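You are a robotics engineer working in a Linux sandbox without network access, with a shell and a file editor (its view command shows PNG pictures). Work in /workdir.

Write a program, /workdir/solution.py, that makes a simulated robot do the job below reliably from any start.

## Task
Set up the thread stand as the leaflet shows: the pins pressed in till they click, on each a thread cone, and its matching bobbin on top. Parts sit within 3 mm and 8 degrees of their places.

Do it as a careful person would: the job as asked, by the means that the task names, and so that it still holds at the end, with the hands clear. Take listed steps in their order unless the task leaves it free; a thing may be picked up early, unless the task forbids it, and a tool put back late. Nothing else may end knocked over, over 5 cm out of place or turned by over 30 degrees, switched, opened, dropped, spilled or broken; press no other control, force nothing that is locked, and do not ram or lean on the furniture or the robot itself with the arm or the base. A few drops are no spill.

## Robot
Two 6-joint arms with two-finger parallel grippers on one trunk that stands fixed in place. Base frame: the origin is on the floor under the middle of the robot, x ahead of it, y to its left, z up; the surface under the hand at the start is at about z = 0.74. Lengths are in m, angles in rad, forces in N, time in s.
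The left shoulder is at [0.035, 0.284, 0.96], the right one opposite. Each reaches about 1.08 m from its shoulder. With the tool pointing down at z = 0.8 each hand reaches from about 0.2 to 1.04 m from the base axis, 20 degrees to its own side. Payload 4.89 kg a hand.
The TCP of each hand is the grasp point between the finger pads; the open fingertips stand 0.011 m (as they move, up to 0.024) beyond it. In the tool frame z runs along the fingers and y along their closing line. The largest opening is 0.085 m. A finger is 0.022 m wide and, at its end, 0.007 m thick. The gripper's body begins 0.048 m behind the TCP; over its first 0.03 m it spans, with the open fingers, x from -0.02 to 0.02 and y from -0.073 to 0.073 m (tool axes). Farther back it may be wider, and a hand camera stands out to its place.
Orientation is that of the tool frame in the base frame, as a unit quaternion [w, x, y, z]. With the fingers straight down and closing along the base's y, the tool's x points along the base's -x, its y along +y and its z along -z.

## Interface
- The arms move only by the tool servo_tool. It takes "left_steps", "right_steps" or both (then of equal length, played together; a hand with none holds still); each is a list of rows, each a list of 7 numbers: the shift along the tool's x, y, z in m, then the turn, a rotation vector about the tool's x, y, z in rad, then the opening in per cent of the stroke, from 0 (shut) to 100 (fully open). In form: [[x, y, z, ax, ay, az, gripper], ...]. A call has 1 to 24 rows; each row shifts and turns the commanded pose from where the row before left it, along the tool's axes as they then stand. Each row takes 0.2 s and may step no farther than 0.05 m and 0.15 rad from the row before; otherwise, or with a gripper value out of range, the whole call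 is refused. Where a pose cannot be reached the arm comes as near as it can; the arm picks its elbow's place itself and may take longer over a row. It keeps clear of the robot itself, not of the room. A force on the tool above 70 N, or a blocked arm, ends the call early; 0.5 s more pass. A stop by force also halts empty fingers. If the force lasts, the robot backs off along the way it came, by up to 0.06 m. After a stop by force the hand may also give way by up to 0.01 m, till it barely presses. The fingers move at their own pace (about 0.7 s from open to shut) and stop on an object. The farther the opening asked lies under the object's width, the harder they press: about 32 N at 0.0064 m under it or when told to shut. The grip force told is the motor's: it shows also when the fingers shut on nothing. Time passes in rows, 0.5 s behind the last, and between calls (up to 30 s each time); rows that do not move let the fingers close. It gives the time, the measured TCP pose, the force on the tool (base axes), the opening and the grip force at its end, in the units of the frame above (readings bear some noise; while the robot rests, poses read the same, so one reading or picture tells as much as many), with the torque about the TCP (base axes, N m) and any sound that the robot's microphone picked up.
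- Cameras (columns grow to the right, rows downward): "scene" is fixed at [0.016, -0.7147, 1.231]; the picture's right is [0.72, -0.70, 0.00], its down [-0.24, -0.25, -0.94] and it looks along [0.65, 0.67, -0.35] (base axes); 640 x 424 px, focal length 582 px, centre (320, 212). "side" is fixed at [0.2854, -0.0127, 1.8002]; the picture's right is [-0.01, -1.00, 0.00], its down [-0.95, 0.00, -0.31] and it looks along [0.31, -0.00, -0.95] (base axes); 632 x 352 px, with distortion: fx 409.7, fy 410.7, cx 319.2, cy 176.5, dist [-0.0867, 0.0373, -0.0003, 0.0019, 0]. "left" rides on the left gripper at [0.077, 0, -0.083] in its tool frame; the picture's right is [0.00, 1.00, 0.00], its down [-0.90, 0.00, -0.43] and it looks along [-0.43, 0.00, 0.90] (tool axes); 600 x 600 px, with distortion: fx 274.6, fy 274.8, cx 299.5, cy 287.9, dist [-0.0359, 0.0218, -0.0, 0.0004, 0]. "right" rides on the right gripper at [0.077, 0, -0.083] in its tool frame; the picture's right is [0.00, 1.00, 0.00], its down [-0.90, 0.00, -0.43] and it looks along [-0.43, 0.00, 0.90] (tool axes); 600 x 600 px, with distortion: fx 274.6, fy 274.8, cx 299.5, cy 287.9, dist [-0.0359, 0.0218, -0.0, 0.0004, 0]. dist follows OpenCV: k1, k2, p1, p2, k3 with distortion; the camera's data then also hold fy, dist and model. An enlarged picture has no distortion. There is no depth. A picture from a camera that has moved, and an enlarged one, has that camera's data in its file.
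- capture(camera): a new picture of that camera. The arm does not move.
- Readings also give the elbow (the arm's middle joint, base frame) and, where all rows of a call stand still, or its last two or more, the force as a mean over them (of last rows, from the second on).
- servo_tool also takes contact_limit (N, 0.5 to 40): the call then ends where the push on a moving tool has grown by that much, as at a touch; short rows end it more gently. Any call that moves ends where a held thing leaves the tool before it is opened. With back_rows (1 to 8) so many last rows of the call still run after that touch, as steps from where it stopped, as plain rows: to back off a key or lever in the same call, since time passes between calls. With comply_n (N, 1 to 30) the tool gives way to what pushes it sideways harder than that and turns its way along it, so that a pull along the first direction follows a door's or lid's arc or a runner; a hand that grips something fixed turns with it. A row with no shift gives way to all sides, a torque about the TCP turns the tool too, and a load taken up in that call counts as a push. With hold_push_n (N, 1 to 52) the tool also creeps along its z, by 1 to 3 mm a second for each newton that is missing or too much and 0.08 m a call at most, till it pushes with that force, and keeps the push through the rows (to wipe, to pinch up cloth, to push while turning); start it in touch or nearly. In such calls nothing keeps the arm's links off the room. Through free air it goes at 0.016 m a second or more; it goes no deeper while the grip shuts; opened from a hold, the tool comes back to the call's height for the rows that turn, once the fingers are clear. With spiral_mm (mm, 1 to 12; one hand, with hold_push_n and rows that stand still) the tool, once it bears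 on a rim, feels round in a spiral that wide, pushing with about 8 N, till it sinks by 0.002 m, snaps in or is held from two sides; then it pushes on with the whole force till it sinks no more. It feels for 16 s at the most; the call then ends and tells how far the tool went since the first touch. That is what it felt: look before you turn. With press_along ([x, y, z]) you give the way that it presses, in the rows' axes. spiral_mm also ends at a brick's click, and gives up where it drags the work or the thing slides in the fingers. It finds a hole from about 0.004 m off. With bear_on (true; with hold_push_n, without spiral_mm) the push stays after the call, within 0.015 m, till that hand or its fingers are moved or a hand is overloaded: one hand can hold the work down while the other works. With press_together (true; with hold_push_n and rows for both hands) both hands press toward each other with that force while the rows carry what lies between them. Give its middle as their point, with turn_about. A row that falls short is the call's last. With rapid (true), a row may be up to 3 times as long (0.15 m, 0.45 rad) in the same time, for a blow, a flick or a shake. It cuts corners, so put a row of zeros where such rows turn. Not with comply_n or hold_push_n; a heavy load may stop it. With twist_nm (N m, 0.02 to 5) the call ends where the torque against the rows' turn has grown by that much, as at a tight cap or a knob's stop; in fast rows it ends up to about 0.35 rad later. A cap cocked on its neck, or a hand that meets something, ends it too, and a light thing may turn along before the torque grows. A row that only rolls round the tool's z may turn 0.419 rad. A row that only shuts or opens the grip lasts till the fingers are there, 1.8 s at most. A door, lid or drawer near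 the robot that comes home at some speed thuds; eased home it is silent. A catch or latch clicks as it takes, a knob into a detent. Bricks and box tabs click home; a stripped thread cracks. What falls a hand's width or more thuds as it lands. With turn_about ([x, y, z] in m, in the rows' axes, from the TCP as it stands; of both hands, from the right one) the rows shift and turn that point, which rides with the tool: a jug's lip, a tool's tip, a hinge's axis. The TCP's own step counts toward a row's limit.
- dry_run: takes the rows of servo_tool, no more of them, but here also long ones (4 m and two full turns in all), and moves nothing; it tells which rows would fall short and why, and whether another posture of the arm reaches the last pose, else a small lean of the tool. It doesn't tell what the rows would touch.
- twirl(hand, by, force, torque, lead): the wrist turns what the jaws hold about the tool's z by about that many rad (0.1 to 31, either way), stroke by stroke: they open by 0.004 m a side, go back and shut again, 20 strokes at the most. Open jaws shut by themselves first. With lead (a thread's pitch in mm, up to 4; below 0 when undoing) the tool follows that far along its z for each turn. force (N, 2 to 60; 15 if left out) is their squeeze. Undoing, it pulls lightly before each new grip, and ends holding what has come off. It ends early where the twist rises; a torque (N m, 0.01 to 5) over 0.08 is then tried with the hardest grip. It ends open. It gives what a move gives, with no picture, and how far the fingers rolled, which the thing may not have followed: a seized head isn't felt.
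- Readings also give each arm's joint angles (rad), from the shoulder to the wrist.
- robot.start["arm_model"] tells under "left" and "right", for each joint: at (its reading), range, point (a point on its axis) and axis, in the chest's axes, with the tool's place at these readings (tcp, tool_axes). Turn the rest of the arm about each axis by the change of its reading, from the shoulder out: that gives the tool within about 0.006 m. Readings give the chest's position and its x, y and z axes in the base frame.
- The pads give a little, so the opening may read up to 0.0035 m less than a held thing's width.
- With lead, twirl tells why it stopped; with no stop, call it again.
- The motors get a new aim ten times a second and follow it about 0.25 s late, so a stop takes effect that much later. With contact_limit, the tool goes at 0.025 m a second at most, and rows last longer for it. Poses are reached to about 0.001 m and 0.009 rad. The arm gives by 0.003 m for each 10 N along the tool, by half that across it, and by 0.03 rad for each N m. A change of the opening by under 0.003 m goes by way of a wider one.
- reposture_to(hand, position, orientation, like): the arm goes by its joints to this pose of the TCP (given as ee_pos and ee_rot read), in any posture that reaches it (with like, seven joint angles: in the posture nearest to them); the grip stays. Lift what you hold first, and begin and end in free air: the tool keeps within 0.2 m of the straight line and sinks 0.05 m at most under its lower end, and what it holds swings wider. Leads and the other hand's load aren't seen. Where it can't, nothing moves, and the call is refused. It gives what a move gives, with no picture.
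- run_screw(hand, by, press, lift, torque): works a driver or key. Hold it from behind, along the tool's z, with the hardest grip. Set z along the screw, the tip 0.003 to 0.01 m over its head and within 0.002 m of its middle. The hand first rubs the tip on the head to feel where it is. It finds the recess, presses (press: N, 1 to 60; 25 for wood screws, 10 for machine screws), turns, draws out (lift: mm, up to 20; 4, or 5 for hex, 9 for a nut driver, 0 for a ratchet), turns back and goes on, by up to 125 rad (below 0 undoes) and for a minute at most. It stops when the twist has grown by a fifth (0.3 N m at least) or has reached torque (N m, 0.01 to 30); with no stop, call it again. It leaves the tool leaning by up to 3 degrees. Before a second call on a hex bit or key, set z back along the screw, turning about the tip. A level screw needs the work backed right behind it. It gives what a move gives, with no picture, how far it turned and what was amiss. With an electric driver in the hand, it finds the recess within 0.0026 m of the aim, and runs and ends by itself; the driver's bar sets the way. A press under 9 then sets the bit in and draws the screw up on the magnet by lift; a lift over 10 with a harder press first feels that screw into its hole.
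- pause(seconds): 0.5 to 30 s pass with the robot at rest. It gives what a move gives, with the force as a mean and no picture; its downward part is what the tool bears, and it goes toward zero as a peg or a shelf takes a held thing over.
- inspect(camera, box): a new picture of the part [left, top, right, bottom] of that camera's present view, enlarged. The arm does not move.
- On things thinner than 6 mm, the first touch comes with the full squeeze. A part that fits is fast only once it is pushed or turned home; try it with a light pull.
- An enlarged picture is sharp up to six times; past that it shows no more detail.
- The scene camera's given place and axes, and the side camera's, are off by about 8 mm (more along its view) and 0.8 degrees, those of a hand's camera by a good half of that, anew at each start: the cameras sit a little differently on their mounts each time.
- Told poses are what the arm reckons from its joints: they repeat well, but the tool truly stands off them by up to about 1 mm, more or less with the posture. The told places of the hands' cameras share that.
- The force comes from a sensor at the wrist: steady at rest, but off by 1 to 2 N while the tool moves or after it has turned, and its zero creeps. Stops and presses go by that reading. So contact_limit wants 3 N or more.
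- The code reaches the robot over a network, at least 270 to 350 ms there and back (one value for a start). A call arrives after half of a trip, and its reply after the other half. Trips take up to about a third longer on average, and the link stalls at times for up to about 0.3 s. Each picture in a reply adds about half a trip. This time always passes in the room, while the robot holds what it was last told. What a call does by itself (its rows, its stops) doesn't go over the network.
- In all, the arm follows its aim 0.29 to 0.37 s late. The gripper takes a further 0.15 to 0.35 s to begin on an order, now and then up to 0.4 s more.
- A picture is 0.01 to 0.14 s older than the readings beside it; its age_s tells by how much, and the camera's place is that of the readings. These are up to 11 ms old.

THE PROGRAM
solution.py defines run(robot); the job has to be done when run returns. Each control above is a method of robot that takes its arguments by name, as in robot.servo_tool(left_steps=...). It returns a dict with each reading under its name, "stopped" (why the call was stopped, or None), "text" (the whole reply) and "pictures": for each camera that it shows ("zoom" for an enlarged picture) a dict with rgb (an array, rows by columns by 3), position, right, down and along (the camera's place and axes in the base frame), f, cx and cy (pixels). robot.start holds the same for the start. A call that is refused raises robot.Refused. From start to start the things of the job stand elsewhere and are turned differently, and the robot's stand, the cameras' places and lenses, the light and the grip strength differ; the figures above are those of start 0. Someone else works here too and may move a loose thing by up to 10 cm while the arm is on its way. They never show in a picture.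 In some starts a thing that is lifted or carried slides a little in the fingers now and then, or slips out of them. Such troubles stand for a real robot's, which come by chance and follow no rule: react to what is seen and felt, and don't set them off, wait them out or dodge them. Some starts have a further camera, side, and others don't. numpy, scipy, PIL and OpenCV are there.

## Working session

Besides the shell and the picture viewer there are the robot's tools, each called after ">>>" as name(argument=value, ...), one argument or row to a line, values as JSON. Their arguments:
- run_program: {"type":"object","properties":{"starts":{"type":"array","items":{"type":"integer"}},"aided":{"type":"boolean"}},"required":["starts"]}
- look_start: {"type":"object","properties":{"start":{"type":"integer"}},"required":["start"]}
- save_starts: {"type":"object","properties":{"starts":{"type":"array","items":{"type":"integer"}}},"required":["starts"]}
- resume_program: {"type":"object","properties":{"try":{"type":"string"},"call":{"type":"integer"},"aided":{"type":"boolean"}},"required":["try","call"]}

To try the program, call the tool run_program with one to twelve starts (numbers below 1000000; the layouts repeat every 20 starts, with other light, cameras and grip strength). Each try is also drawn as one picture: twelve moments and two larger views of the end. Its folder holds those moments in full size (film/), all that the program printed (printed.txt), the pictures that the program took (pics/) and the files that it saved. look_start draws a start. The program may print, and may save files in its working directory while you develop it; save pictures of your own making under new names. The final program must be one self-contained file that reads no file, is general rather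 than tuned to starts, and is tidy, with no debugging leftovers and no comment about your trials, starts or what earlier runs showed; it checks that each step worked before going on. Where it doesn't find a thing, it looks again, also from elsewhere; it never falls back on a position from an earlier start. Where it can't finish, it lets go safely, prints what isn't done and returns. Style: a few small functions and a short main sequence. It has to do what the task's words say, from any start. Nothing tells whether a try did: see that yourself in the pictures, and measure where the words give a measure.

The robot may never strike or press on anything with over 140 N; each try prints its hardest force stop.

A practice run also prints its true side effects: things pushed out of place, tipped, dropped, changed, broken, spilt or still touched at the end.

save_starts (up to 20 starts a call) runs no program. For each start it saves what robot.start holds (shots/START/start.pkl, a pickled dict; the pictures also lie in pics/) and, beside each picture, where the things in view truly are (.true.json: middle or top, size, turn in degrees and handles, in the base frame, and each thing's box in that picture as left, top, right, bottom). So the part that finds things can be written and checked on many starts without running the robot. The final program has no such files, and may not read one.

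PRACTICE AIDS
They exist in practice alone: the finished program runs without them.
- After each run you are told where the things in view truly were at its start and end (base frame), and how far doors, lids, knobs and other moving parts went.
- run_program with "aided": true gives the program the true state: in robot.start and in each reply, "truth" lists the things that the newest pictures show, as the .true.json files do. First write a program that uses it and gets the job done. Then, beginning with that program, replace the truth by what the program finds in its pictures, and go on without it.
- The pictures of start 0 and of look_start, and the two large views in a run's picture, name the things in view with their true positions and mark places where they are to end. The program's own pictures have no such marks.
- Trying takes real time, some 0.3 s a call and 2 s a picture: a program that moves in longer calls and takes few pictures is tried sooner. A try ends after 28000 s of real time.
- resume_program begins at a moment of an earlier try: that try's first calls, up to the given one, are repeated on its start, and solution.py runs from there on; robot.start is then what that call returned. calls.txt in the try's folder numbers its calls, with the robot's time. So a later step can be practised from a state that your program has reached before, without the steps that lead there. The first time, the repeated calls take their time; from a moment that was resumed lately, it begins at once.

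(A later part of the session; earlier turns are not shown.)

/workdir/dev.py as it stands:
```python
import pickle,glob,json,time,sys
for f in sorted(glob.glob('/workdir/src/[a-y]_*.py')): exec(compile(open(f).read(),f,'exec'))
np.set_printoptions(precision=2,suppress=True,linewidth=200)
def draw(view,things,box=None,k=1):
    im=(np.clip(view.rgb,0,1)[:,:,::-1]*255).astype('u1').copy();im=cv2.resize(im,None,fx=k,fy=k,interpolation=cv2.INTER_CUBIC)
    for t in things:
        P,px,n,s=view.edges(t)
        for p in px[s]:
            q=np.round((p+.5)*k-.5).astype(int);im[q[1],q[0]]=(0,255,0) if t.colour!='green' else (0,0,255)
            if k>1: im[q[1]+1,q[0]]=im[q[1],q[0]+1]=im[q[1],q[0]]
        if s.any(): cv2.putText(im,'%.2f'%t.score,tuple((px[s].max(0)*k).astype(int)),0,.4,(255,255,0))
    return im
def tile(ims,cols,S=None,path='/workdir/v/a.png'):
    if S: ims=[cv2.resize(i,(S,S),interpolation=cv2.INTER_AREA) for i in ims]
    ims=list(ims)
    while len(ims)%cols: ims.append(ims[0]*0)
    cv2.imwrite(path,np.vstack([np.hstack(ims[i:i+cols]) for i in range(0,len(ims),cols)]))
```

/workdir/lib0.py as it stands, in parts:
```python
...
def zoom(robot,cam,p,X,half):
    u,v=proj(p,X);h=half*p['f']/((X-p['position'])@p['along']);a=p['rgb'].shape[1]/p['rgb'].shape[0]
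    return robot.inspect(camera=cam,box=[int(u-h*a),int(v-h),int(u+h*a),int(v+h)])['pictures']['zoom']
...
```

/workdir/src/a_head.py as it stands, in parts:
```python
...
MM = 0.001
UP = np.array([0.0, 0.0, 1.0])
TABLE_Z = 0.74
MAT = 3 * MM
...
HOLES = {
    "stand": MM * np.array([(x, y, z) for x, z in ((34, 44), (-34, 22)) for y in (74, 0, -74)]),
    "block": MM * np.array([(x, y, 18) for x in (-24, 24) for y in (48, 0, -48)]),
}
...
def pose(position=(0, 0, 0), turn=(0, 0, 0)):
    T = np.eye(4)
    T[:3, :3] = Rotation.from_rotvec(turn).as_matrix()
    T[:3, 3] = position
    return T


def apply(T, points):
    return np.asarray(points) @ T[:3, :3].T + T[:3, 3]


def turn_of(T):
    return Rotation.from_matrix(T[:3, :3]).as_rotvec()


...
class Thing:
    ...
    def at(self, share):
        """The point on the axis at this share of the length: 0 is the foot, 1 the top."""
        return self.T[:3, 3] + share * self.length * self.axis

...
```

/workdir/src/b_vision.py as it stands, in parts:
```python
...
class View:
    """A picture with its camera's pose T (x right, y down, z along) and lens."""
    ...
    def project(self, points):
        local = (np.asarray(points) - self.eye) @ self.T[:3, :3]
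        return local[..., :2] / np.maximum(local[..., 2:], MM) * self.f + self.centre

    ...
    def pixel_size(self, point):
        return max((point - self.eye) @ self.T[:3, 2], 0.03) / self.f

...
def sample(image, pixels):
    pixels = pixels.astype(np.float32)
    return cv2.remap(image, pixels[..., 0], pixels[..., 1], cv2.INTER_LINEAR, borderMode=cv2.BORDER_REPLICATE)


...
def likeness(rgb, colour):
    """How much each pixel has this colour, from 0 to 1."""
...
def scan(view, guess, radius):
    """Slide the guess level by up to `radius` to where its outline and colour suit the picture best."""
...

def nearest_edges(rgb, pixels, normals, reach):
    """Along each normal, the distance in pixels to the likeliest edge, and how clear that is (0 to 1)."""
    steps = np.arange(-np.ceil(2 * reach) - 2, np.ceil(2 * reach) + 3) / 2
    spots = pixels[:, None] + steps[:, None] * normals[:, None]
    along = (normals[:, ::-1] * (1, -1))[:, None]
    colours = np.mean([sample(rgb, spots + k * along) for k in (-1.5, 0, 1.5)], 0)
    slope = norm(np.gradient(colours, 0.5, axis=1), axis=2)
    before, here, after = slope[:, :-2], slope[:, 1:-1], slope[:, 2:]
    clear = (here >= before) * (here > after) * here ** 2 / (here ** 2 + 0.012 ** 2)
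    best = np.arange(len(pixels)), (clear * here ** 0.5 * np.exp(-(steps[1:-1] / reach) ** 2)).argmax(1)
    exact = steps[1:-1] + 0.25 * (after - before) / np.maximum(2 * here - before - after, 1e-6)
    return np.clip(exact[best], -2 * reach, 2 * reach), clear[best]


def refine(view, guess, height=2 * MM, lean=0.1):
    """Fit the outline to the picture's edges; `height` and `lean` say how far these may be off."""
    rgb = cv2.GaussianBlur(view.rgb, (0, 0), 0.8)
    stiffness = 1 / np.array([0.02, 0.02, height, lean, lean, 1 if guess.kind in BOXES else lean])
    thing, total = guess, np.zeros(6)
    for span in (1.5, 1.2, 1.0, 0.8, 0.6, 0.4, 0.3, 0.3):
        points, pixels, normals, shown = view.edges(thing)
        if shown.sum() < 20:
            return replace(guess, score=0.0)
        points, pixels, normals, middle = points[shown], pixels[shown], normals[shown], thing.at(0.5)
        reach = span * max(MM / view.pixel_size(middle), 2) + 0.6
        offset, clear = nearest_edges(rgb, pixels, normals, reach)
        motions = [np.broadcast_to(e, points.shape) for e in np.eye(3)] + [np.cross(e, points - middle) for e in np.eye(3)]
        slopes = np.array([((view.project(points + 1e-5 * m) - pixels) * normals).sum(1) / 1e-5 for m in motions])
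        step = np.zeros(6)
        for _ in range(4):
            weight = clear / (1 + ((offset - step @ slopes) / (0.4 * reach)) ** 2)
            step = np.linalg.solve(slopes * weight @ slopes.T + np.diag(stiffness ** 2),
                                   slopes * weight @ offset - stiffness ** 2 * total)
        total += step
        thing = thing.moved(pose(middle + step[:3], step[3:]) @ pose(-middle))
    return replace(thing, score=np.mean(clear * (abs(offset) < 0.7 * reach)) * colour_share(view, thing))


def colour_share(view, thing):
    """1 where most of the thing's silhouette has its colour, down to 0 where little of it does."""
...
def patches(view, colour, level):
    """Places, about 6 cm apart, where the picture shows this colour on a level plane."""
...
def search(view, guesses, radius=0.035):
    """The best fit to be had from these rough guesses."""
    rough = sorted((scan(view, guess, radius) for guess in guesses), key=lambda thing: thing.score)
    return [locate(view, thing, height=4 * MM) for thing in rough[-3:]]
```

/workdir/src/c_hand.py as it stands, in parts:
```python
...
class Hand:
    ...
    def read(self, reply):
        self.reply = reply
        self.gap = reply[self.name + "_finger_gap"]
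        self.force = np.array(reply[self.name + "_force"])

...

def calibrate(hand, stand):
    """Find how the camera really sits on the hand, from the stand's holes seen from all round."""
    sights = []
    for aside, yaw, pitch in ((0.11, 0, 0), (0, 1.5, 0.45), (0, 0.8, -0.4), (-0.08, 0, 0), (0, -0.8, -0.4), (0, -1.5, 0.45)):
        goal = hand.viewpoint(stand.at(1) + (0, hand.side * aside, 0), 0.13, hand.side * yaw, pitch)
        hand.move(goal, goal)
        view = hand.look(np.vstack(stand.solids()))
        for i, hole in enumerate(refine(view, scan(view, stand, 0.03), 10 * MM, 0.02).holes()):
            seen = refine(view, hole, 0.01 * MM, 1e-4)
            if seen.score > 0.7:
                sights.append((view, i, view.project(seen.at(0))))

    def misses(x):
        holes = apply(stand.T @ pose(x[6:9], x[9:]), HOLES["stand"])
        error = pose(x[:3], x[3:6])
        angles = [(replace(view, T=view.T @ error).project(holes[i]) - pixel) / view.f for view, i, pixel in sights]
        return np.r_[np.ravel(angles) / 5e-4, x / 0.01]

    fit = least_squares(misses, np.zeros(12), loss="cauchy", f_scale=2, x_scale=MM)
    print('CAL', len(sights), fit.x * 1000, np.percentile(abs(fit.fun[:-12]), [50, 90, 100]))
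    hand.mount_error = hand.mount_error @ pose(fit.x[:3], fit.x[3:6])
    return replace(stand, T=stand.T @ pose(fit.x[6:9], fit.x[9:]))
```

View /workdir/v/a.png

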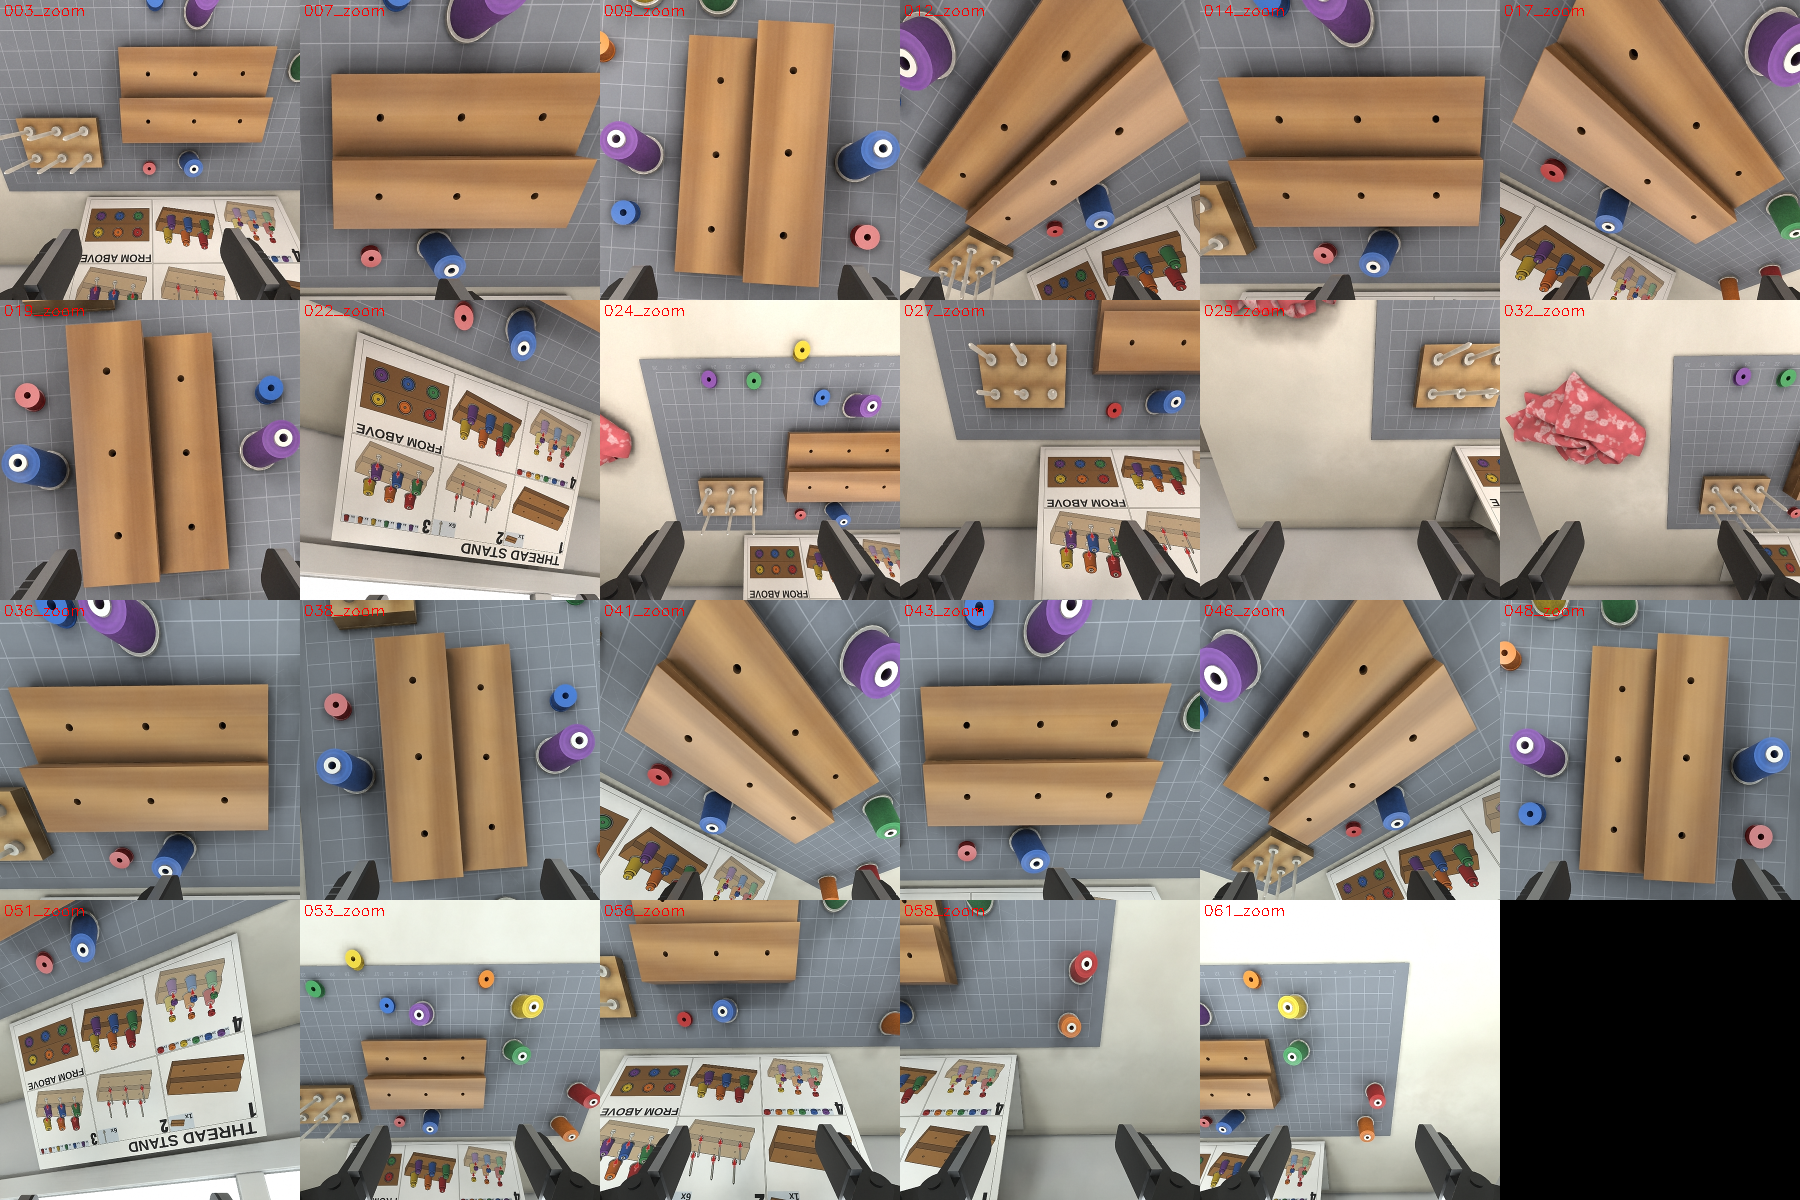

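```bash
cd /workdir && cat >> dev.py <<'EOF'
def load(run):
    log=pickle.load(open(f'/workdir/runs/{run}/views.pkl','rb'));fs=sorted(glob.glob(f'/workdir/runs/{run}/pics/*zoom.png'),key=lambda f:int(f.split('/')[-1].split('_')[0]));out=[]
    for e,f in zip(log,fs):
        v=View(cv2.imread(f)[:,:,::-1].astype('f4')/255,e['T'],e['f'],e['centre'],e['tool'],e['gap'],Thing(*e['held']) if e['held'] else None)
        v.hand,v.by,v.file=e['hand'],e['by'],f;out.append(v)
    return out
EOF
cat > t4.py <<'EOF'
exec(open('dev.py').read())
ims=[]
for r in ['007_start15']+['008_start%d'%i for i in (2,3,5,7,10,12,18,19)]:
    v=load(r)[0];t=time.time()
    g=[Thing('stand','wood',pose((*p,TABLE_Z+MAT),a*UP)) for p in patches(v,'wood',TABLE_Z+.03) for a in np.arange(-2,3)*.1]
    c=search(v,g);print(r,len(g),[(np.round(s.at(0)*1000),round(s.score,2)) for s in c],round(time.time()-t,1))
    im=draw(v,c);m=(likeness(v.rgb,'wood')*255).astype('u1');ims+= [im,np.dstack([m]*3)]
tile(ims,6,300)
EOF
python t4.py; grep -v "^ *$" runs/005_start0/printed.txt | cut -c1-220 | head -50
```

```text
007_start15 220 [(array([ 744., -204.,  745.]), np.float64(0.6)), (array([ 744., -130.,  744.]), np.float64(0.74)), (array([ 744., -130.,  744.]), np.float64(0.75))] 3.0
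008_start2 360 [(array([1176.,  202.,  743.]), np.float64(0.99)), (array([636., -29., 750.]), np.float64(0.94)), (array([636., -29., 750.]), np.float64(0.94))] 4.4
008_start3 260 [(array([1166.,  191.,  743.]), np.float64(0.62)), (array([645., -34., 741.]), np.float64(0.85)), (array([645., -34., 741.]), np.float64(0.86))] 3.2
008_start5 355 [(array([634., 146., 753.]), np.float64(0.71)), (array([1101.,  423.,  743.]), np.float64(0.0)), (array([635.,  72., 753.]), np.float64(0.98))] 4.1
008_start7 245 [(array([ 635., -204.,  742.]), np.float64(0.81)), (array([ 635., -204.,  742.]), np.float64(0.8)), (array([ 635., -129.,  742.]), np.float64(0.83))] 3.1
008_start10 245 [(array([733.,  22., 746.]), np.float64(0.26)), (array([742.,  22., 735.]), np.float64(0.63)), (array([742.,  22., 735.]), np.float64(0.64))] 3.1
008_start12 230 [(array([1162.,  107.,  743.]), np.float64(0.0)), (array([691., -78., 745.]), np.float64(0.83)), (array([691., -78., 745.]), np.float64(0.83))] 2.9
008_start18 235 [(array([683., -87., 747.]), np.float64(0.77)), (array([683., -87., 747.]), np.float64(0.77)), (array([683., -87., 747.]), np.float64(0.77))] 2.9
008_start19 265 [(array([685.,  78., 734.]), np.float64(0.65)), (array([685.,  72., 733.]), np.float64(0.82)), (array([685.,  72., 733.]), np.float64(0.82))] 3.2
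t=49.1 n=1 p=[ 0.6536 -0.0293  0.8402] F=[-0.5 -1.5 19.3] T=[-0.11, -0.07, 0.0] gap=0.006 gf=30.2 st=None [] [] real=2.6
    err [ 0.   0.  -0.5] [0. 0. 0.]
t=51.4 n=1 p=[ 0.6535 -0.0295  0.8402] F=[-0.1 -0.5  1.4] T=[0.04, -0.01, 0.0] gap=0.0261 gf=0.1 st=None [] [] real=3.6
t=53.0 n=2 p=[ 0.6527 -0.0302  0.9116] F=[-0.4 -0.1  0.4] T=[0.01, -0.04, -0.02] gap=0.0261 gf=0.1 st=None [] [] real=1.7
    err [-0.8 -0.7 -8.6] [0.002 0.008 0.   ]
t=54.8 n=4 p=[0.5424 0.0428 0.9097] F=[-0.4  0.2  0.7] T=[-0.04, -0.06, 0.0] gap=0.0549 gf=0.0 st=None [] [] real=2.8
    err [ 0.65  0.1  -0.2 ] [-0.008 -0.002  0.   ]
t=56.9 n=5 p=[0.541  0.0437 0.796 ] F=[-0.2  0.3  0.6] T=[-0.05, -0.03, 0.0] gap=0.0549 gf=0.2 st=None [] [] real=2.5
    err [-0.75  1.    0.1 ] [0.006 0.    0.   ]
t=59.3 n=1 p=[0.541  0.0437 0.7962] F=[0.  0.5 1. ] T=[-0.09, -0.04, 0.0] gap=0.0324 gf=31.5 st=None [] [] real=3.9
t=62.4 n=7 p=[0.5417 0.0433 0.996 ] F=[-0.2  0.2  0.1] T=[-0.04, -0.02, 0.0] gap=0.0324 gf=31.9 st=None [] [] real=5.0
    err [ 0.7 -0.4 -0.2] [0.004 0.002 0.   ]
   TRUE yellow thread cone [0.54, 0.044, 0.971] 0 [0.943, 0.999]
t=67.0 n=15 p=[ 0.4504 -0.0999  1.0501] F=[-4.2 -1.8  1.4] T=[0.08, 0.01, 0.33] gap=0.0324 gf=31.4 st=None [] [] real=9.2
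    err [0.4 0.1 0.1] [0.0019 0.0018 0.0032]
t=71.3 n=13 p=[0.5422 0.0427 0.9958] F=[-0.8 -0.1 -0.1] T=[-0.01, -0.12, 0.01] gap=0.0324 gf=31.9 st=None [] [] real=8.1
    err [ 0.5 -0.6 -0.2] [-0.012 -0.004 -0.004]
t=73.1 n=4 p=[ 0.653  -0.0291  0.9515] F=[-0.4 -0.6  0.9] T=[0.04, -0.06, -0.01] gap=0.0324 gf=31.3 st=None [] [] real=4.1
    err [ 0.25  0.7  -1.4 ] [0.002 0.002 0.006]
t=75.0 n=4 p=[ 0.6523 -0.0296  0.9096] F=[-0.7 -1.1  0.7] T=[0.15, -0.1, 0.02] gap=0.0324 gf=31.9 st=None [] [] real=3.9
    err [-0.45  0.2   0.7 ] [ 0.002  0.002 -0.004]
t=80.7 n=3 p=[ 0.6534 -0.0298  0.8271] F=[1.2 0.1 1.6] T=[0.03, -0.04, -0.01] gap=0.0324 gf=32.5 st=stopped in row 3 (right hand): the force on the tool changed by as much as was asked; the commanded pose now lies on the
    err [ 1.1 -0.2 12.5] [-0.    -0.002 -0.   ]
   TRUE yellow thread cone [0.652, -0.029, 0.802] 0 [0.774, 0.83]
t=83.7 n=1 p=[ 0.653  -0.0306  0.827 ] F=[ 0.8  0.9 -0.1] T=[-0.13, 0.12, -0.02] gap=0.0471 gf=0.1 st=None [] [] real=3.6
t=85.3 n=3 p=[ 0.6529 -0.0305  0.9268] F=[ 0.7  0.5 -0.1] T=[-0.08, 0.1, -0.02] gap=0.0471 gf=0.1 st=None [] [] real=1.9
    err [-0.1  0.1 -0.2] [ 0.002  0.    -0.004]
   TRUE yellow thread cone [0.652, -0.03, 0.802] 0 [0.774, 0.83]
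t=87.6 n=3 p=[ 0.5687 -0.0515  0.9139] F=[ 1.1  0.5 -0.6] T=[-0.07, 0.15, 0.0] gap=0.042 gf=0.0 st=None [] [] real=2.3
    err [-0.05 -0.2   0.  ] [0.004 0.    0.006]
t=89.8 n=6 p=[ 0.5688 -0.0515  0.7841] F=[ 1.6  0.3 -0.1] T=[-0.04, 0.21, -0.01] gap=0.042 gf=0.1 st=None [] [] real=3.2
    err [ 0.05 -0.2   0.2 ] [-0.006  0.002 -0.004]
t=91.9 n=1 p=[ 0.5684 -0.0517  0.7647] F=[-0.6 -0.8  1.3] T=[0.05, -0.1, -0.01] gap=0.042 gf=0.0 st=stopped in row 1 (right hand): the force on the tool changed by as much as was asked; the commanded pose now lies on the
    err [-0.35 -0.4   5.8 ] [ 0.    -0.002 -0.004]
t=93.5 n=3 p=[ 0.569  -0.0508  0.7691] F=[-0.5 -0.1 -0.1] T=[0.0, -0.08, -0.01] gap=0.0423 gf=0.1 st=None [] [] real=2.2
    err [ 0.25  0.5  -0.3 ] [ 0.    -0.002  0.006]
t=95.8 n=1 p=[ 0.569  -0.0508  0.7691] F=[ 0.2 -0.7 -0.5] T=[0.08, 0.0, -0.02] gap=0.0249 gf=31.6 st=None [] [] real=3.5
t=98.6 n=6 p=[ 0.5692 -0.051   0.919 ] F=[-0.2 -0.1 -0.5] T=[0.01, -0.03, -0.01] gap=0.0249 gf=31.8 st=None [] [] real=3.8
    err [ 0.2 -0.2 -0.1] [-0.004 -0.002 -0.004]
   TRUE large purple bobbin [0.568, -0.051, 0.899] 0 [0.893, 0.904]
t=100.8 n=3 p=[ 0.6529 -0.0301  0.9124] F=[-0.9 -0.7 -0.1] T=[0.08, -0.14, -0.01] gap=0.0249 gf=31.4 st=None [] [] real=2.7
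    err [ 0.15 -0.3  -0.5 ] [0.006 0.002 0.006]
t=102.4 n=3 p=[ 0.653  -0.0296  0.8827] F=[0.1 0.1 0.3] T=[-0.02, 0.01, 0.0] gap=0.0249 gf=32.3 st=None [] [] real=2.5
    err [0.25 0.2  0.3 ] [-0.002  0.008 -0.004]
t=105.4 n=2 p=[ 0.6539 -0.0294  0.8558] F=[0.  0.1 1.1] T=[-0.01, 0.01, 0.01] gap=0.0249 gf=31.9 st=stopped in row 2 (right hand): the force on the tool changed by as much as was asked; the commanded pose now lies on the
    err [ 0.9  0.2 13.1] [ 0.002 -0.    -0.   ]
t=107.3 n=1 p=[ 0.653  -0.029   0.8556] F=[-0.3 -0.3 -0.4] T=[0.03, -0.03, 0.0] gap=0.0387 gf=0.0 st=None [] [] real=4.4
t=108.7 n=2 p=[ 0.6523 -0.0299  0.9359] F=[-0.7  0.2  0.1] T=[-0.03, -0.09, -0.01] gap=0.0387 gf=0.0 st=None [] [] real=1.4
    err [-0.7 -0.9  0.3] [ 0.    -0.006 -0.004]
   TRUE large purple bobbin [0.652, -0.029, 0.836] 1 [0.83, 0.841]
```

View /workdir/v/a.png

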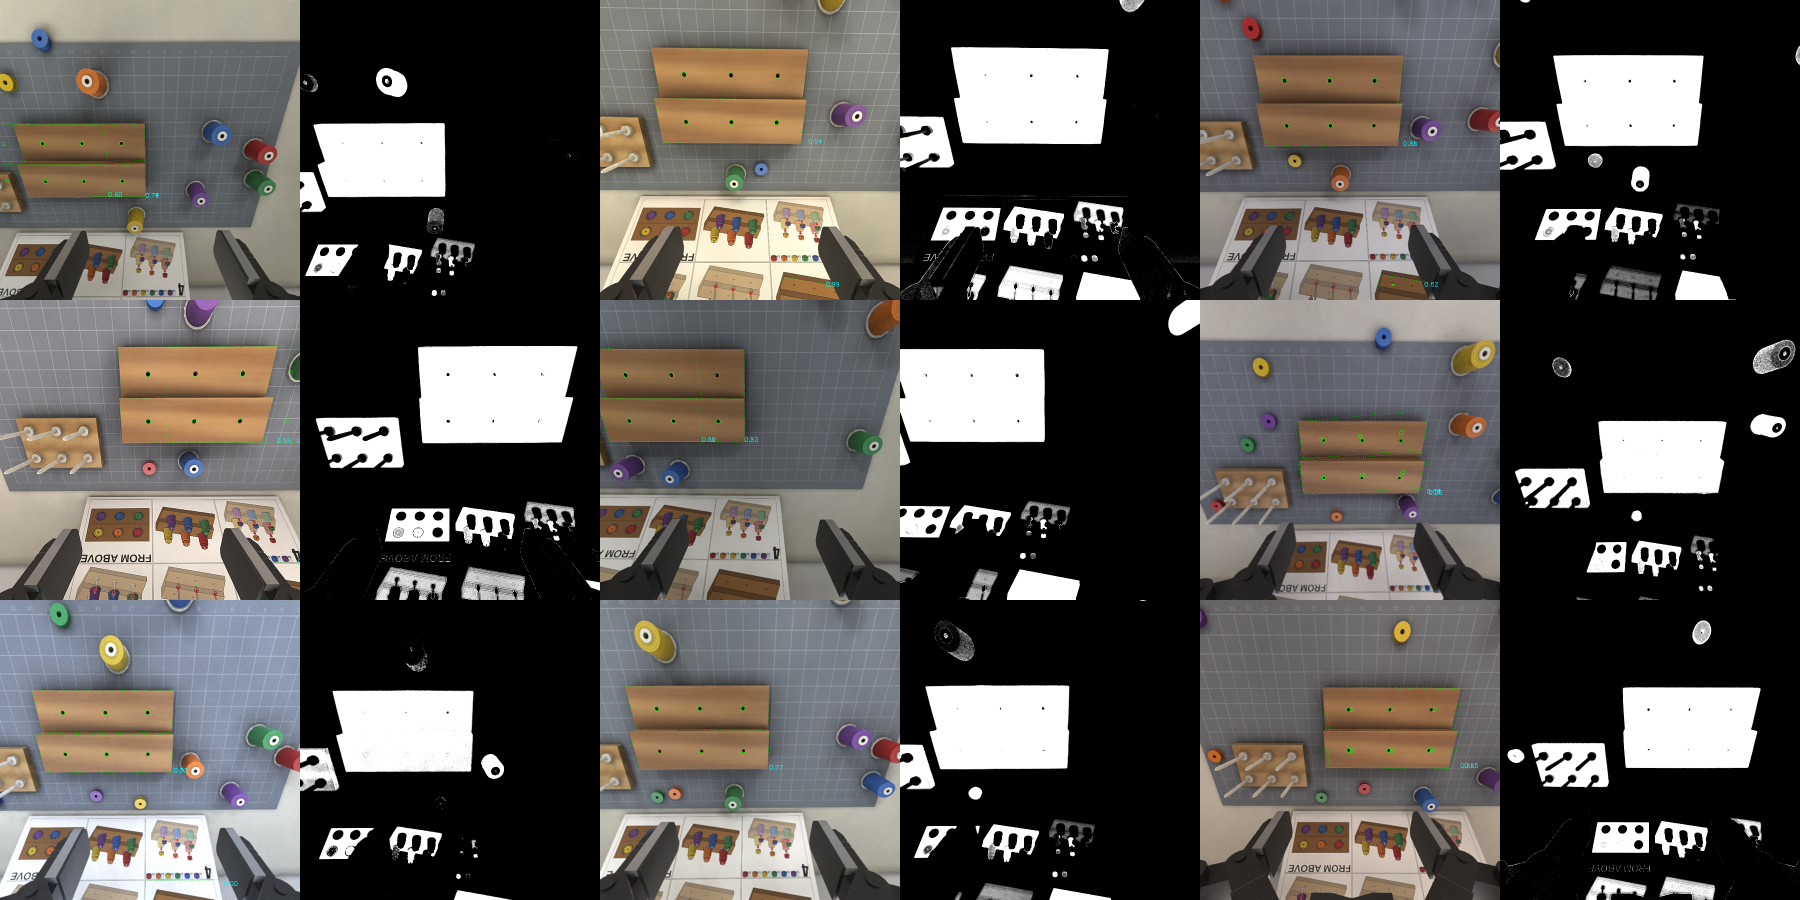

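```bash
cd /workdir && ls shots/0/pics; python - <<'EOF'
import json,glob,collections
c=collections.Counter()
for i in range(20):
    s=set()
    for f in glob.glob(f'shots/{i}/pics/*.true.json'):
        d=json.load(open(f))
        d=d if isinstance(d,list) else d.get('things',d)
        for t in d: s.add(t['name'])
    c.update(s)
print(c);print(d[0])
EOF
grep -v "^ *$" runs/004_start0/printed.txt | cut -c1-170 | tail -24; ls runs/005_start0/pics runs/004_start0/pics | head -40
```

```text
000_left.json
000_left.png
000_left.true.json
000_right.json
000_right.png
000_right.true.json
000_scene.json
000_scene.png
000_scene.true.json
000_side.json
000_side.png
000_side.true.json
Counter({'purple thread cone': 20, 'large purple bobbin': 20, 'large orange bobbin': 20, 'spool pin': 20, 'blue thread cone': 20, 'large green bobbin': 20, 'large red bobbin': 20, 'large blue bobbin': 20, 'green thread cone': 20, 'red thread cone': 20, 'large yellow bobbin': 20, 'orange thread cone': 20, 'yellow thread cone': 20})
{'name': 'red thread cone', 'centre': [0.758, 0.405, 0.771], 'size': [0.042, 0.042, 0.056], 'yaw': 104.0, 'tilt': 0, 'foot_top_z': [0.743, 0.799], 'box': [294, 283, 321, 322]}
t=32.7 n=3 p=[ 0.6526 -0.0301  0.8504] F=[ 0.1 -0.2  3.9] T=[-0.08, 0.06, 0.01] gap=0.006 gf=30.5 st=None [] [] real=2.1
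    err [-0.1 -0.1  0.1] [0. 0. 0.]
t=34.3 n=3 p=[ 0.6526 -0.03    0.8495] F=[-0.8 -0.5  6.6] T=[-0.07, 0.05, -0.01] gap=0.006 gf=30.1 st=None [] [] real=2.0
    err [0.  0.1 1.1] [0. 0. 0.]
t=36.0 n=3 p=[ 0.6526 -0.0299  0.8487] F=[-1.1 -1.   8.3] T=[-0.03, 0.1, 0.0] gap=0.006 gf=30.4 st=None [] [] real=2.5
    err [0.  0.1 1.2] [0. 0. 0.]
t=37.6 n=3 p=[ 0.6531 -0.0298  0.8476] F=[-2.1 -1.3 11.4] T=[-0.03, -0.01, 0.0] gap=0.006 gf=29.8 st=None [] [] real=2.1
    err [0.5 0.1 0.9] [0. 0. 0.]
t=39.2 n=3 p=[ 0.6532 -0.0297  0.8445] F=[-1.7 -0.8  9. ] T=[-0.07, -0.03, 0.01] gap=0.006 gf=30.4 st=None ['heard: snap'] [] real=2.1
    err [ 0.1  0.1 -1.1] [0. 0. 0.]
t=40.8 n=3 p=[ 0.6533 -0.0299  0.8438] F=[-1.3 -0.4 11.6] T=[-0.15, 0.07, -0.02] gap=0.006 gf=29.9 st=None [] [] real=2.3
    err [ 0.1 -0.2  1.3] [0. 0. 0.]
t=42.4 n=3 p=[ 0.653  -0.0299  0.8437] F=[-0.9 -0.1 16.3] T=[-0.04, 0.03, -0.01] gap=0.006 gf=29.9 st=None [] [] real=2.8
    err [-0.3  0.   1.9] [-0.    -0.006 -0.   ]
t=44.0 n=3 p=[ 0.6537 -0.0297  0.8434] F=[-0.6 -0.8 19.3] T=[-0.14, -0.08, 0.0] gap=0.006 gf=29.7 st=None [] [] real=2.4
    err [0.7 0.2 1.7] [-0.002 -0.002 -0.   ]
t=45.7 n=3 p=[ 0.6536 -0.0296  0.8425] F=[-1.2 -1.6 19.5] T=[-0.06, -0.15, 0.02] gap=0.006 gf=30.0 st=None [] [] real=2.6
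    err [-0.1  0.1  1.1] [ 0.    -0.002  0.   ]
t=47.3 n=3 p=[ 0.6536 -0.0294  0.8403] F=[-0.5 -1.6 20.3] T=[-0.11, -0.05, 0.0] gap=0.006 gf=30.5 st=None [] [] real=2.4
    err [ 0.   0.2 -0.2] [0. 0. 0.]
   TRUE spool pin [0.653, -0.029, 0.802] 1 [0.753, 0.852]
   TRUE spool pin [0.738, -0.265, 0.798] 0 [0.749, 0.848]
   TRUE spool pin [0.738, -0.313, 0.798] 0 [0.749, 0.848]
   TRUE spool pin [0.786, -0.217, 0.798] 0 [0.749, 0.848]
runs/004_start0/pics:
000_left.json
000_left.png
000_right.json
000_right.png
000_scene.json
000_scene.png
000_side.json
000_side.png
003_zoom.json
003_zoom.png
006_zoom.json
006_zoom.png
008_zoom.json
008_zoom.png
009_zoom.json
009_zoom.png
015_zoom.json
015_zoom.png
016_zoom.json
016_zoom.png
021_zoom.json
021_zoom.png
022_zoom.json
022_zoom.png
041_zoom.json
041_zoom.png
042_zoom.json
042_zoom.png

runs/005_start0/pics:
042_scene.json
042_scene.png
051_zoom.json
051_zoom.png
053_zoom.json
053_zoom.png
056_zoom.json
056_zoom.png
061_zoom.json
```

```bash
cd /workdir && cat > t5.py <<'EOF'
exec(open('dev.py').read())
S0={15:(744,-130,744),3:(645,-34,741),5:(635,72,753),7:(635,-129,742),10:(742,22,735),12:(691,-78,745),18:(683,-87,747),19:(685,72,733)}
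cal={}
for n,p in S0.items():
    V=load(('007' if n==15 else '008')+'_start%d'%n)
    stand=Thing('stand','wood',pose(np.array(p)*MM))
    for h in ('right','left'):
        sights=[];sc=[];t=time.time()
        for view in [v for v in V if v.by=='calibrate' and v.hand==h]:
            for i,hole in enumerate(stand.holes()):
                seen=refine(view,scan(view,hole,.025),.01*MM,1e-4);sc.append(seen.score)
                if seen.score>.5: sights.append((view,i,view.project(seen.at(0))))
        def misses(x):
            holes = apply(stand.T @ pose(x[6:9], x[9:]), HOLES["stand"])
            error = pose(x[:3], x[3:6])
            angles = [(replace(view, T=view.T @ error).project(holes[i]) - pixel) / view.f for view, i, pixel in sights]
            return np.r_[np.ravel(angles) / 5e-4, x / 0.01]
        fit = least_squares(misses, np.zeros(12), loss="soft_l1", f_scale=2, x_scale=MM)
        fit = least_squares(misses, fit.x, loss="cauchy", f_scale=2, x_scale=MM)
        T=stand.T @ pose(fit.x[6:9], fit.x[9:]);cal[n,h]=(pose(fit.x[:3],fit.x[3:6]),T)
        print(n,h,len(sights),len(sc),np.percentile(sc,[10,50]),fit.x[:6]*1000,T[:3,3]*1000,turn_of(T)*1000,np.percentile(abs(fit.fun[:-12]),[50,90,100]),round(time.time()-t,1))
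pickle.dump(cal,open('cal.pkl','wb'))
EOF
python t5.py
```

```text
15 right 29 30 [0.56 0.91] [ 0.02 -6.21 -1.14 -0.8  -5.66 15.41] [ 737.78 -130.93  742.52] [  3.22   3.8  -11.71] [0.57 2.26 4.27] 0.4
15 left 29 30 [0.73 0.92] [ 2.01  0.04  0.48  0.39 -8.21 -2.85] [ 737.08 -130.72  743.65] [-0.42  1.33  1.42] [0.61 1.52 3.18] 0.4
3 right 34 36 [0.63 0.8 ] [ 1.21 -2.33 -3.29  5.73  9.17  2.87] [639.51 -29.77 742.44] [ 1.75 -1.01  2.77] [0.89 4.09 9.66] 0.5
3 left 6 36 [0.39 0.43] [-2.55 -2.62 -2.07 -5.27  3.49  1.83] [636.38 -31.66 741.26] [-1.37  5.13 -0.06] [0.25 0.34 0.41] 0.4
5 right 36 36 [0.96 1.  ] [ 0.14 -1.79 10.96  3.48 -2.76  3.53] [637.13  71.37 743.25] [-1.11 -1.47  1.02] [0.64 1.92 6.03] 0.5
5 left 26 36 [0.45 0.56] [-2.09 -1.46 -2.43  7.86 -2.27 11.43] [636.7   70.63 742.62] [ 0.89  4.84 -1.53] [0.63 2.24 7.19] 0.5
7 right 35 36 [0.67 0.91] [-1.33  1.76  1.79  1.44 -2.04 -1.27] [ 636.87 -131.56  742.17] [ 0.47  1.46 -1.47] [0.4  1.28 1.87] 0.5
7 left 19 36 [0.42 0.52] [ 1.36  0.76 -0.38 -3.15  4.04  8.12] [ 636.39 -131.22  743.93] [ 2.74  6.87 -0.89] [0.56 4.79 6.74] 0.5
10 right 14 36 [0.43 0.48] [-4.55 -2.02 -7.71  2.69  9.48 -3.74] [737.    20.09 740.97] [3.57 7.08 5.  ] [0.55 1.5  1.96] 0.4
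10 left 36 36 [1. 1.] [-0.77 -2.96  2.65  5.61 -4.98  7.62] [737.13  19.1  743.2 ] [ 0.4   1.95 -1.03] [0.58 1.12 1.96] 0.5
12 right 28 36 [0.47 0.56] [-3.13 -3.97  0.39  4.25  9.46  5.58] [686.12 -77.65 742.3 ] [2.97 2.3  0.31] [0.78 2.14 8.3 ] 0.5
12 left 35 36 [1. 1.] [ 1.01 -1.31 12.31  0.95  1.99 -9.49] [687.74 -78.48 743.62] [0.8  0.44 1.43] [0.47 1.31 2.55] 0.5
18 right 30 36 [0.48 0.56] [ 3.15  0.28  4.39 -2.51  8.3   7.9 ] [685.67 -80.82 742.53] [-1.04 -0.19 -1.27] [0.84 2.62 6.22] 0.5
18 left 35 36 [0.72 1.  ] [-1.15 -0.5   6.3   9.77  9.99  0.16] [686.08 -79.74 743.14] [-1.06  3.03 -0.84] [0.71 1.59 3.51] 0.5
19 right 35 36 [0.65 0.8 ] [-0.25  6.   -7.91  3.67 -1.49 -2.3 ] [686.27  70.77 742.43] [-2.71  4.88 -0.5 ] [0.56 1.69 2.78] 0.5
19 left 36 36 [1. 1.] [ 4.15 -0.08  1.41  0.46 -2.73 -2.26] [686.82  69.92 743.33] [-0.75  1.39 -0.11] [0.48 1.98 3.85] 0.5
```

```bash
cd /workdir && cat > t6.py <<'EOF'
exec(open('dev.py').read())
cal=pickle.load(open('cal.pkl','rb'))
ims=[]
for n,h in ((3,'left'),(10,'right'),(10,'left')):
    V=load('008_start%d'%n);E,T=cal[n,h]
    stand=Thing('stand','wood',T)
    for view in [v for v in V if v.by=='calibrate' and v.hand==h][:3]:
        for hole in stand.holes()[1::3]:
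            seen=refine(view,scan(view,hole,.025),.01*MM,1e-4)
            c=np.round(view.project(seen.at(0))).astype(int)
            sub=replace(view,rgb=view.rgb[c[1]-20:c[1]+20,c[0]-20:c[0]+20],centre=view.centre-c+20)
            ims.append(draw(sub,[seen],k=6));print(n,h,view.rgb.shape,round(view.pixel_size(seen.at(0))*1000,2),round(seen.score,2),colour_share(view,seen))
tile(ims,6)
EOF
python t6.py | sed -n '1~3p'
```

```text
3 left (600, 600, 3) 0.47 0.52 1.0
3 left (600, 600, 3) 0.5 0.41 1.0
10 right (600, 600, 3) 0.46 0.43 1.0
10 right (600, 600, 3) 0.48 0.43 1.0
10 left (600, 600, 3) 0.46 1.0 1.0
10 left (600, 600, 3) 0.48 1.0 1.0
```

View /workdir/v/a.png

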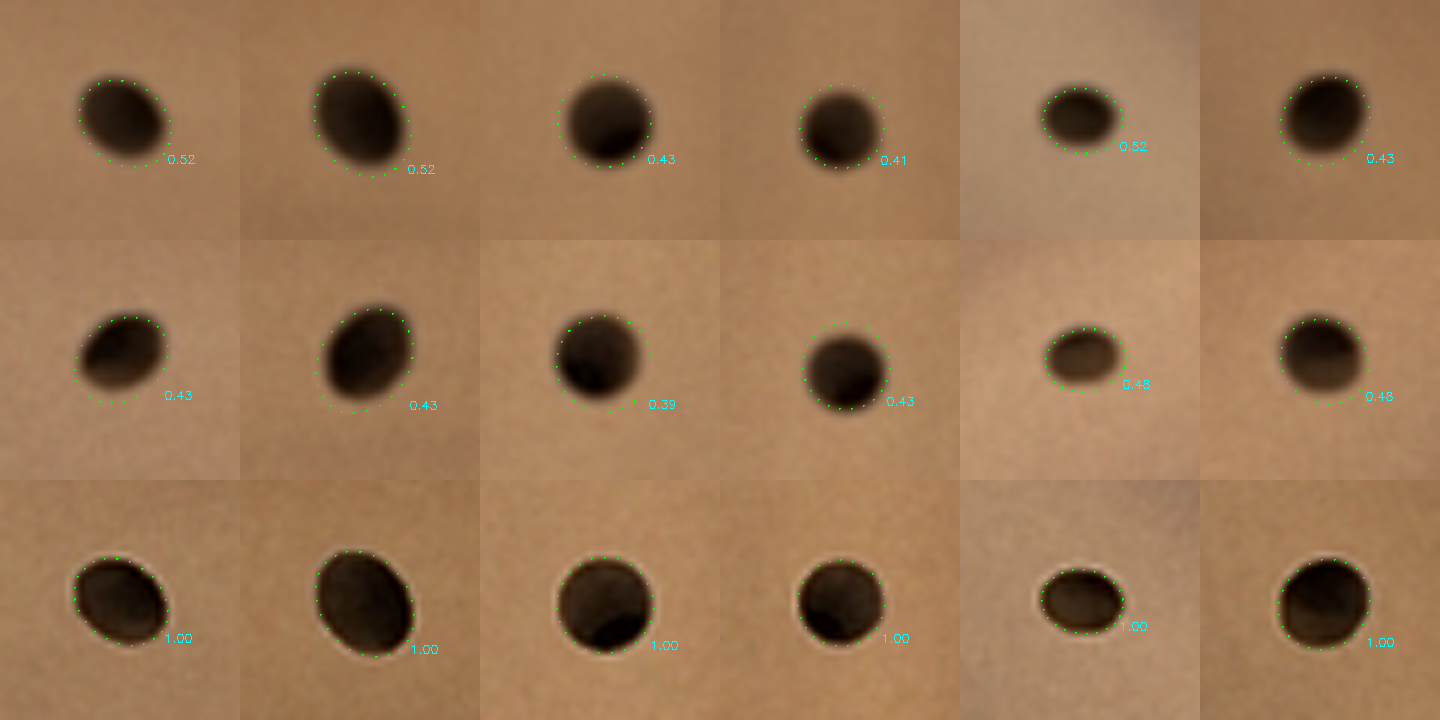

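```bash
cd /workdir && python - <<'EOF'
p='src/b_vision.py';s=open(p).read()
s=s.replace('''def nearest_edges(rgb, pixels, normals, reach):''','''def nearest_edges(light, pixels, normals, reach):''')
s=s.replace('''    colours = np.mean([sample(rgb, spots + k * along) for k in (-1.5, 0, 1.5)], 0)
    slope = norm(np.gradient(colours, 0.5, axis=1), axis=2)
''','''    colours = np.mean([sample(light, spots + k * along) for k in (-1.5, 0, 1.5)], 0)
    slope = norm(np.gradient(colours, axis=1) / np.sqrt(colours.mean(1, keepdims=True) + 0.005), axis=2)
''')
s=s.replace('''    rgb = cv2.GaussianBlur(view.rgb, (0, 0), 0.8)
    stiff''','''    light = cv2.GaussianBlur(view.rgb ** 2.2, (0, 0), 0.8)
    stiff''').replace("nearest_edges(rgb, pixels","nearest_edges(light, pixels")
open(p,'w').write(s)
EOF
python t5.py; sed -i 's/reach = span \* max(MM \/ view.pixel_size(middle), 2) + 0.6/reach = span * max(MM \/ view.pixel_size(middle), 2) + 1/' src/b_vision.py; python t5.py | cut -c1-28,100-170
```

```text
15 right 30 30 [0.99 1.  ] [-0.33 -6.35 -1.16 -1.32 -4.03 14.61] [ 737.79 -130.94  742.37] [  2.2    0.6  -10.52] [0.4  1.19 2.74] 0.5
15 left 29 30 [1. 1.] [ 2.01 -0.08  0.61  0.11 -8.32 -2.54] [ 737.03 -130.71  743.44] [-0.12  0.57  1.12] [0.53 1.45 2.27] 0.5
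3 right 36 36 [0.99 0.99] [ 1.28 -2.58 -3.02  5.13  8.62  3.37] [639.49 -29.78 742.2 ] [ 1.43 -2.76  1.97] [0.64 1.96 6.99] 0.6
3 left 36 36 [0.95 0.99] [-2.69 -0.46 -2.88 -2.42  5.57  1.88] [637.06 -31.5  742.39] [-2.03  0.58 -0.86] [0.91 2.06 3.83] 0.6
5 right 36 36 [1. 1.] [ 0.14 -1.86 10.98  3.18 -2.72  3.44] [637.14  71.37 743.2 ] [-0.88 -1.78  1.25] [0.56 1.84 6.42] 0.6
5 left 35 36 [0.54 0.67] [-2.36 -1.78 -2.59  5.44 -1.5  11.7 ] [636.92  70.6  742.86] [ 2.67  2.04 -1.26] [0.83 2.4  4.08] 0.5
7 right 36 36 [0.99 1.  ] [-1.26  1.69  1.94  1.12 -2.4  -1.49] [ 636.85 -131.56  741.96] [ 0.34  0.33 -1.49] [0.28 0.72 1.29] 0.5
7 left 35 36 [0.97 1.  ] [2.19 1.59 0.11 0.36 0.62 7.05] [ 636.45 -131.27  743.74] [-1.6   0.35 -2.25] [0.74 3.19 4.45] 0.5
10 right 35 36 [0.98 0.99] [-4.02 -2.93 -7.92 -2.46  6.71 -2.89] [737.03  19.98 740.99] [-0.66  3.56  0.93] [0.55 1.06 1.93] 0.5
10 left 36 36 [1. 1.] [-0.79 -2.99  2.66  5.48 -4.92  7.69] [737.13  19.11 743.17] [ 0.4   1.46 -1.09] [0.6  1.18 1.99] 0.5
12 right 36 36 [1. 1.] [-2.91 -3.59  0.47  4.7   8.32  5.66] [686.13 -77.69 742.41] [ 1.35  1.86 -0.74] [0.52 1.3  2.24] 0.5
12 left 35 36 [1. 1.] [ 0.98 -1.34 12.3   0.84  2.1  -9.44] [687.74 -78.47 743.6 ] [0.92 0.06 1.46] [0.38 1.36 2.38] 0.5
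18 right 36 36 [0.98 1.  ] [3.17 1.07 4.87 0.96 7.95 8.47] [685.51 -80.77 742.26] [-1.07  1.29 -2.04] [0.64 1.25 2.4 ] 0.5
18 left 35 36 [1. 1.] [-1.05 -0.88  6.28  8.23  9.56  0.46] [686.01 -79.73 743.05] [-0.62  1.23 -1.28] [0.43 1.11 1.59] 0.5
19 right 36 36 [0.99 0.99] [-0.22  5.82 -7.76  2.94 -1.73 -2.19] [686.26  70.77 742.19] [-2.69  2.44 -1.  ] [0.46 1.   1.98] 0.5
19 left 36 36 [0.99 0.99] [ 4.11 -0.16  1.42  0.13 -2.64 -2.03] [686.8   69.93 743.27] [-0.64  0.62 -0.45] [0.42 1.82 3.66] 0.5
15 right 30 30 [1. 1.] [-0.363 -10.32] [0.47 1.24 2.9 ] 0.4
15 left 29 30 [1. 1.] [ 2.01 1.15] [0.53 1.48 2.16] 0.4
3 right 36 36 [0.99 0.99] [   2.02] [0.6  1.99 7.06] 0.5
3 left 36 36 [0.99 0.99] [-2-0.85] [0.91 1.98 3.5 ] 0.5
5 right 36 36 [1. 1.] [ 0.1523] [0.53 1.82 6.49] 0.5
5 left 36 36 [0.87 1.  ] [-2-1.62] [0.63 1.5  2.46] 0.5
7 right 36 36 [0.99 1.  ] [-.31 -1.48] [0.3  0.7  1.23] 0.5
7 left 35 36 [0.99 1.  ] [2.57] [0.72 3.1  4.49] 0.5
10 right 35 36 [0.99 0.99] [5  0.98] [0.51 1.12 1.94] 0.5
10 left 36 36 [1. 1.] [-0.7908] [0.6  1.19 1.99] 0.5
12 right 36 36 [1. 1.] [-2.9.74] [0.48 1.29 1.97] 0.5
12 left 35 36 [1. 1.] [ 0.98 [0.37 1.33 2.38] 0.5
18 right 36 36 [0.99 1.  ] [7] [0.58 1.33 2.62] 0.5
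18 left 35 36 [1. 1.] [-1.0431] [0.44 1.12 1.59] 0.5
19 right 36 36 [0.99 0.99] [8 -0.97] [0.47 1.03 1.78] 0.5
19 left 36 36 [0.99 0.99] [  -0.45] [0.42 1.77 3.64] 0.6
```

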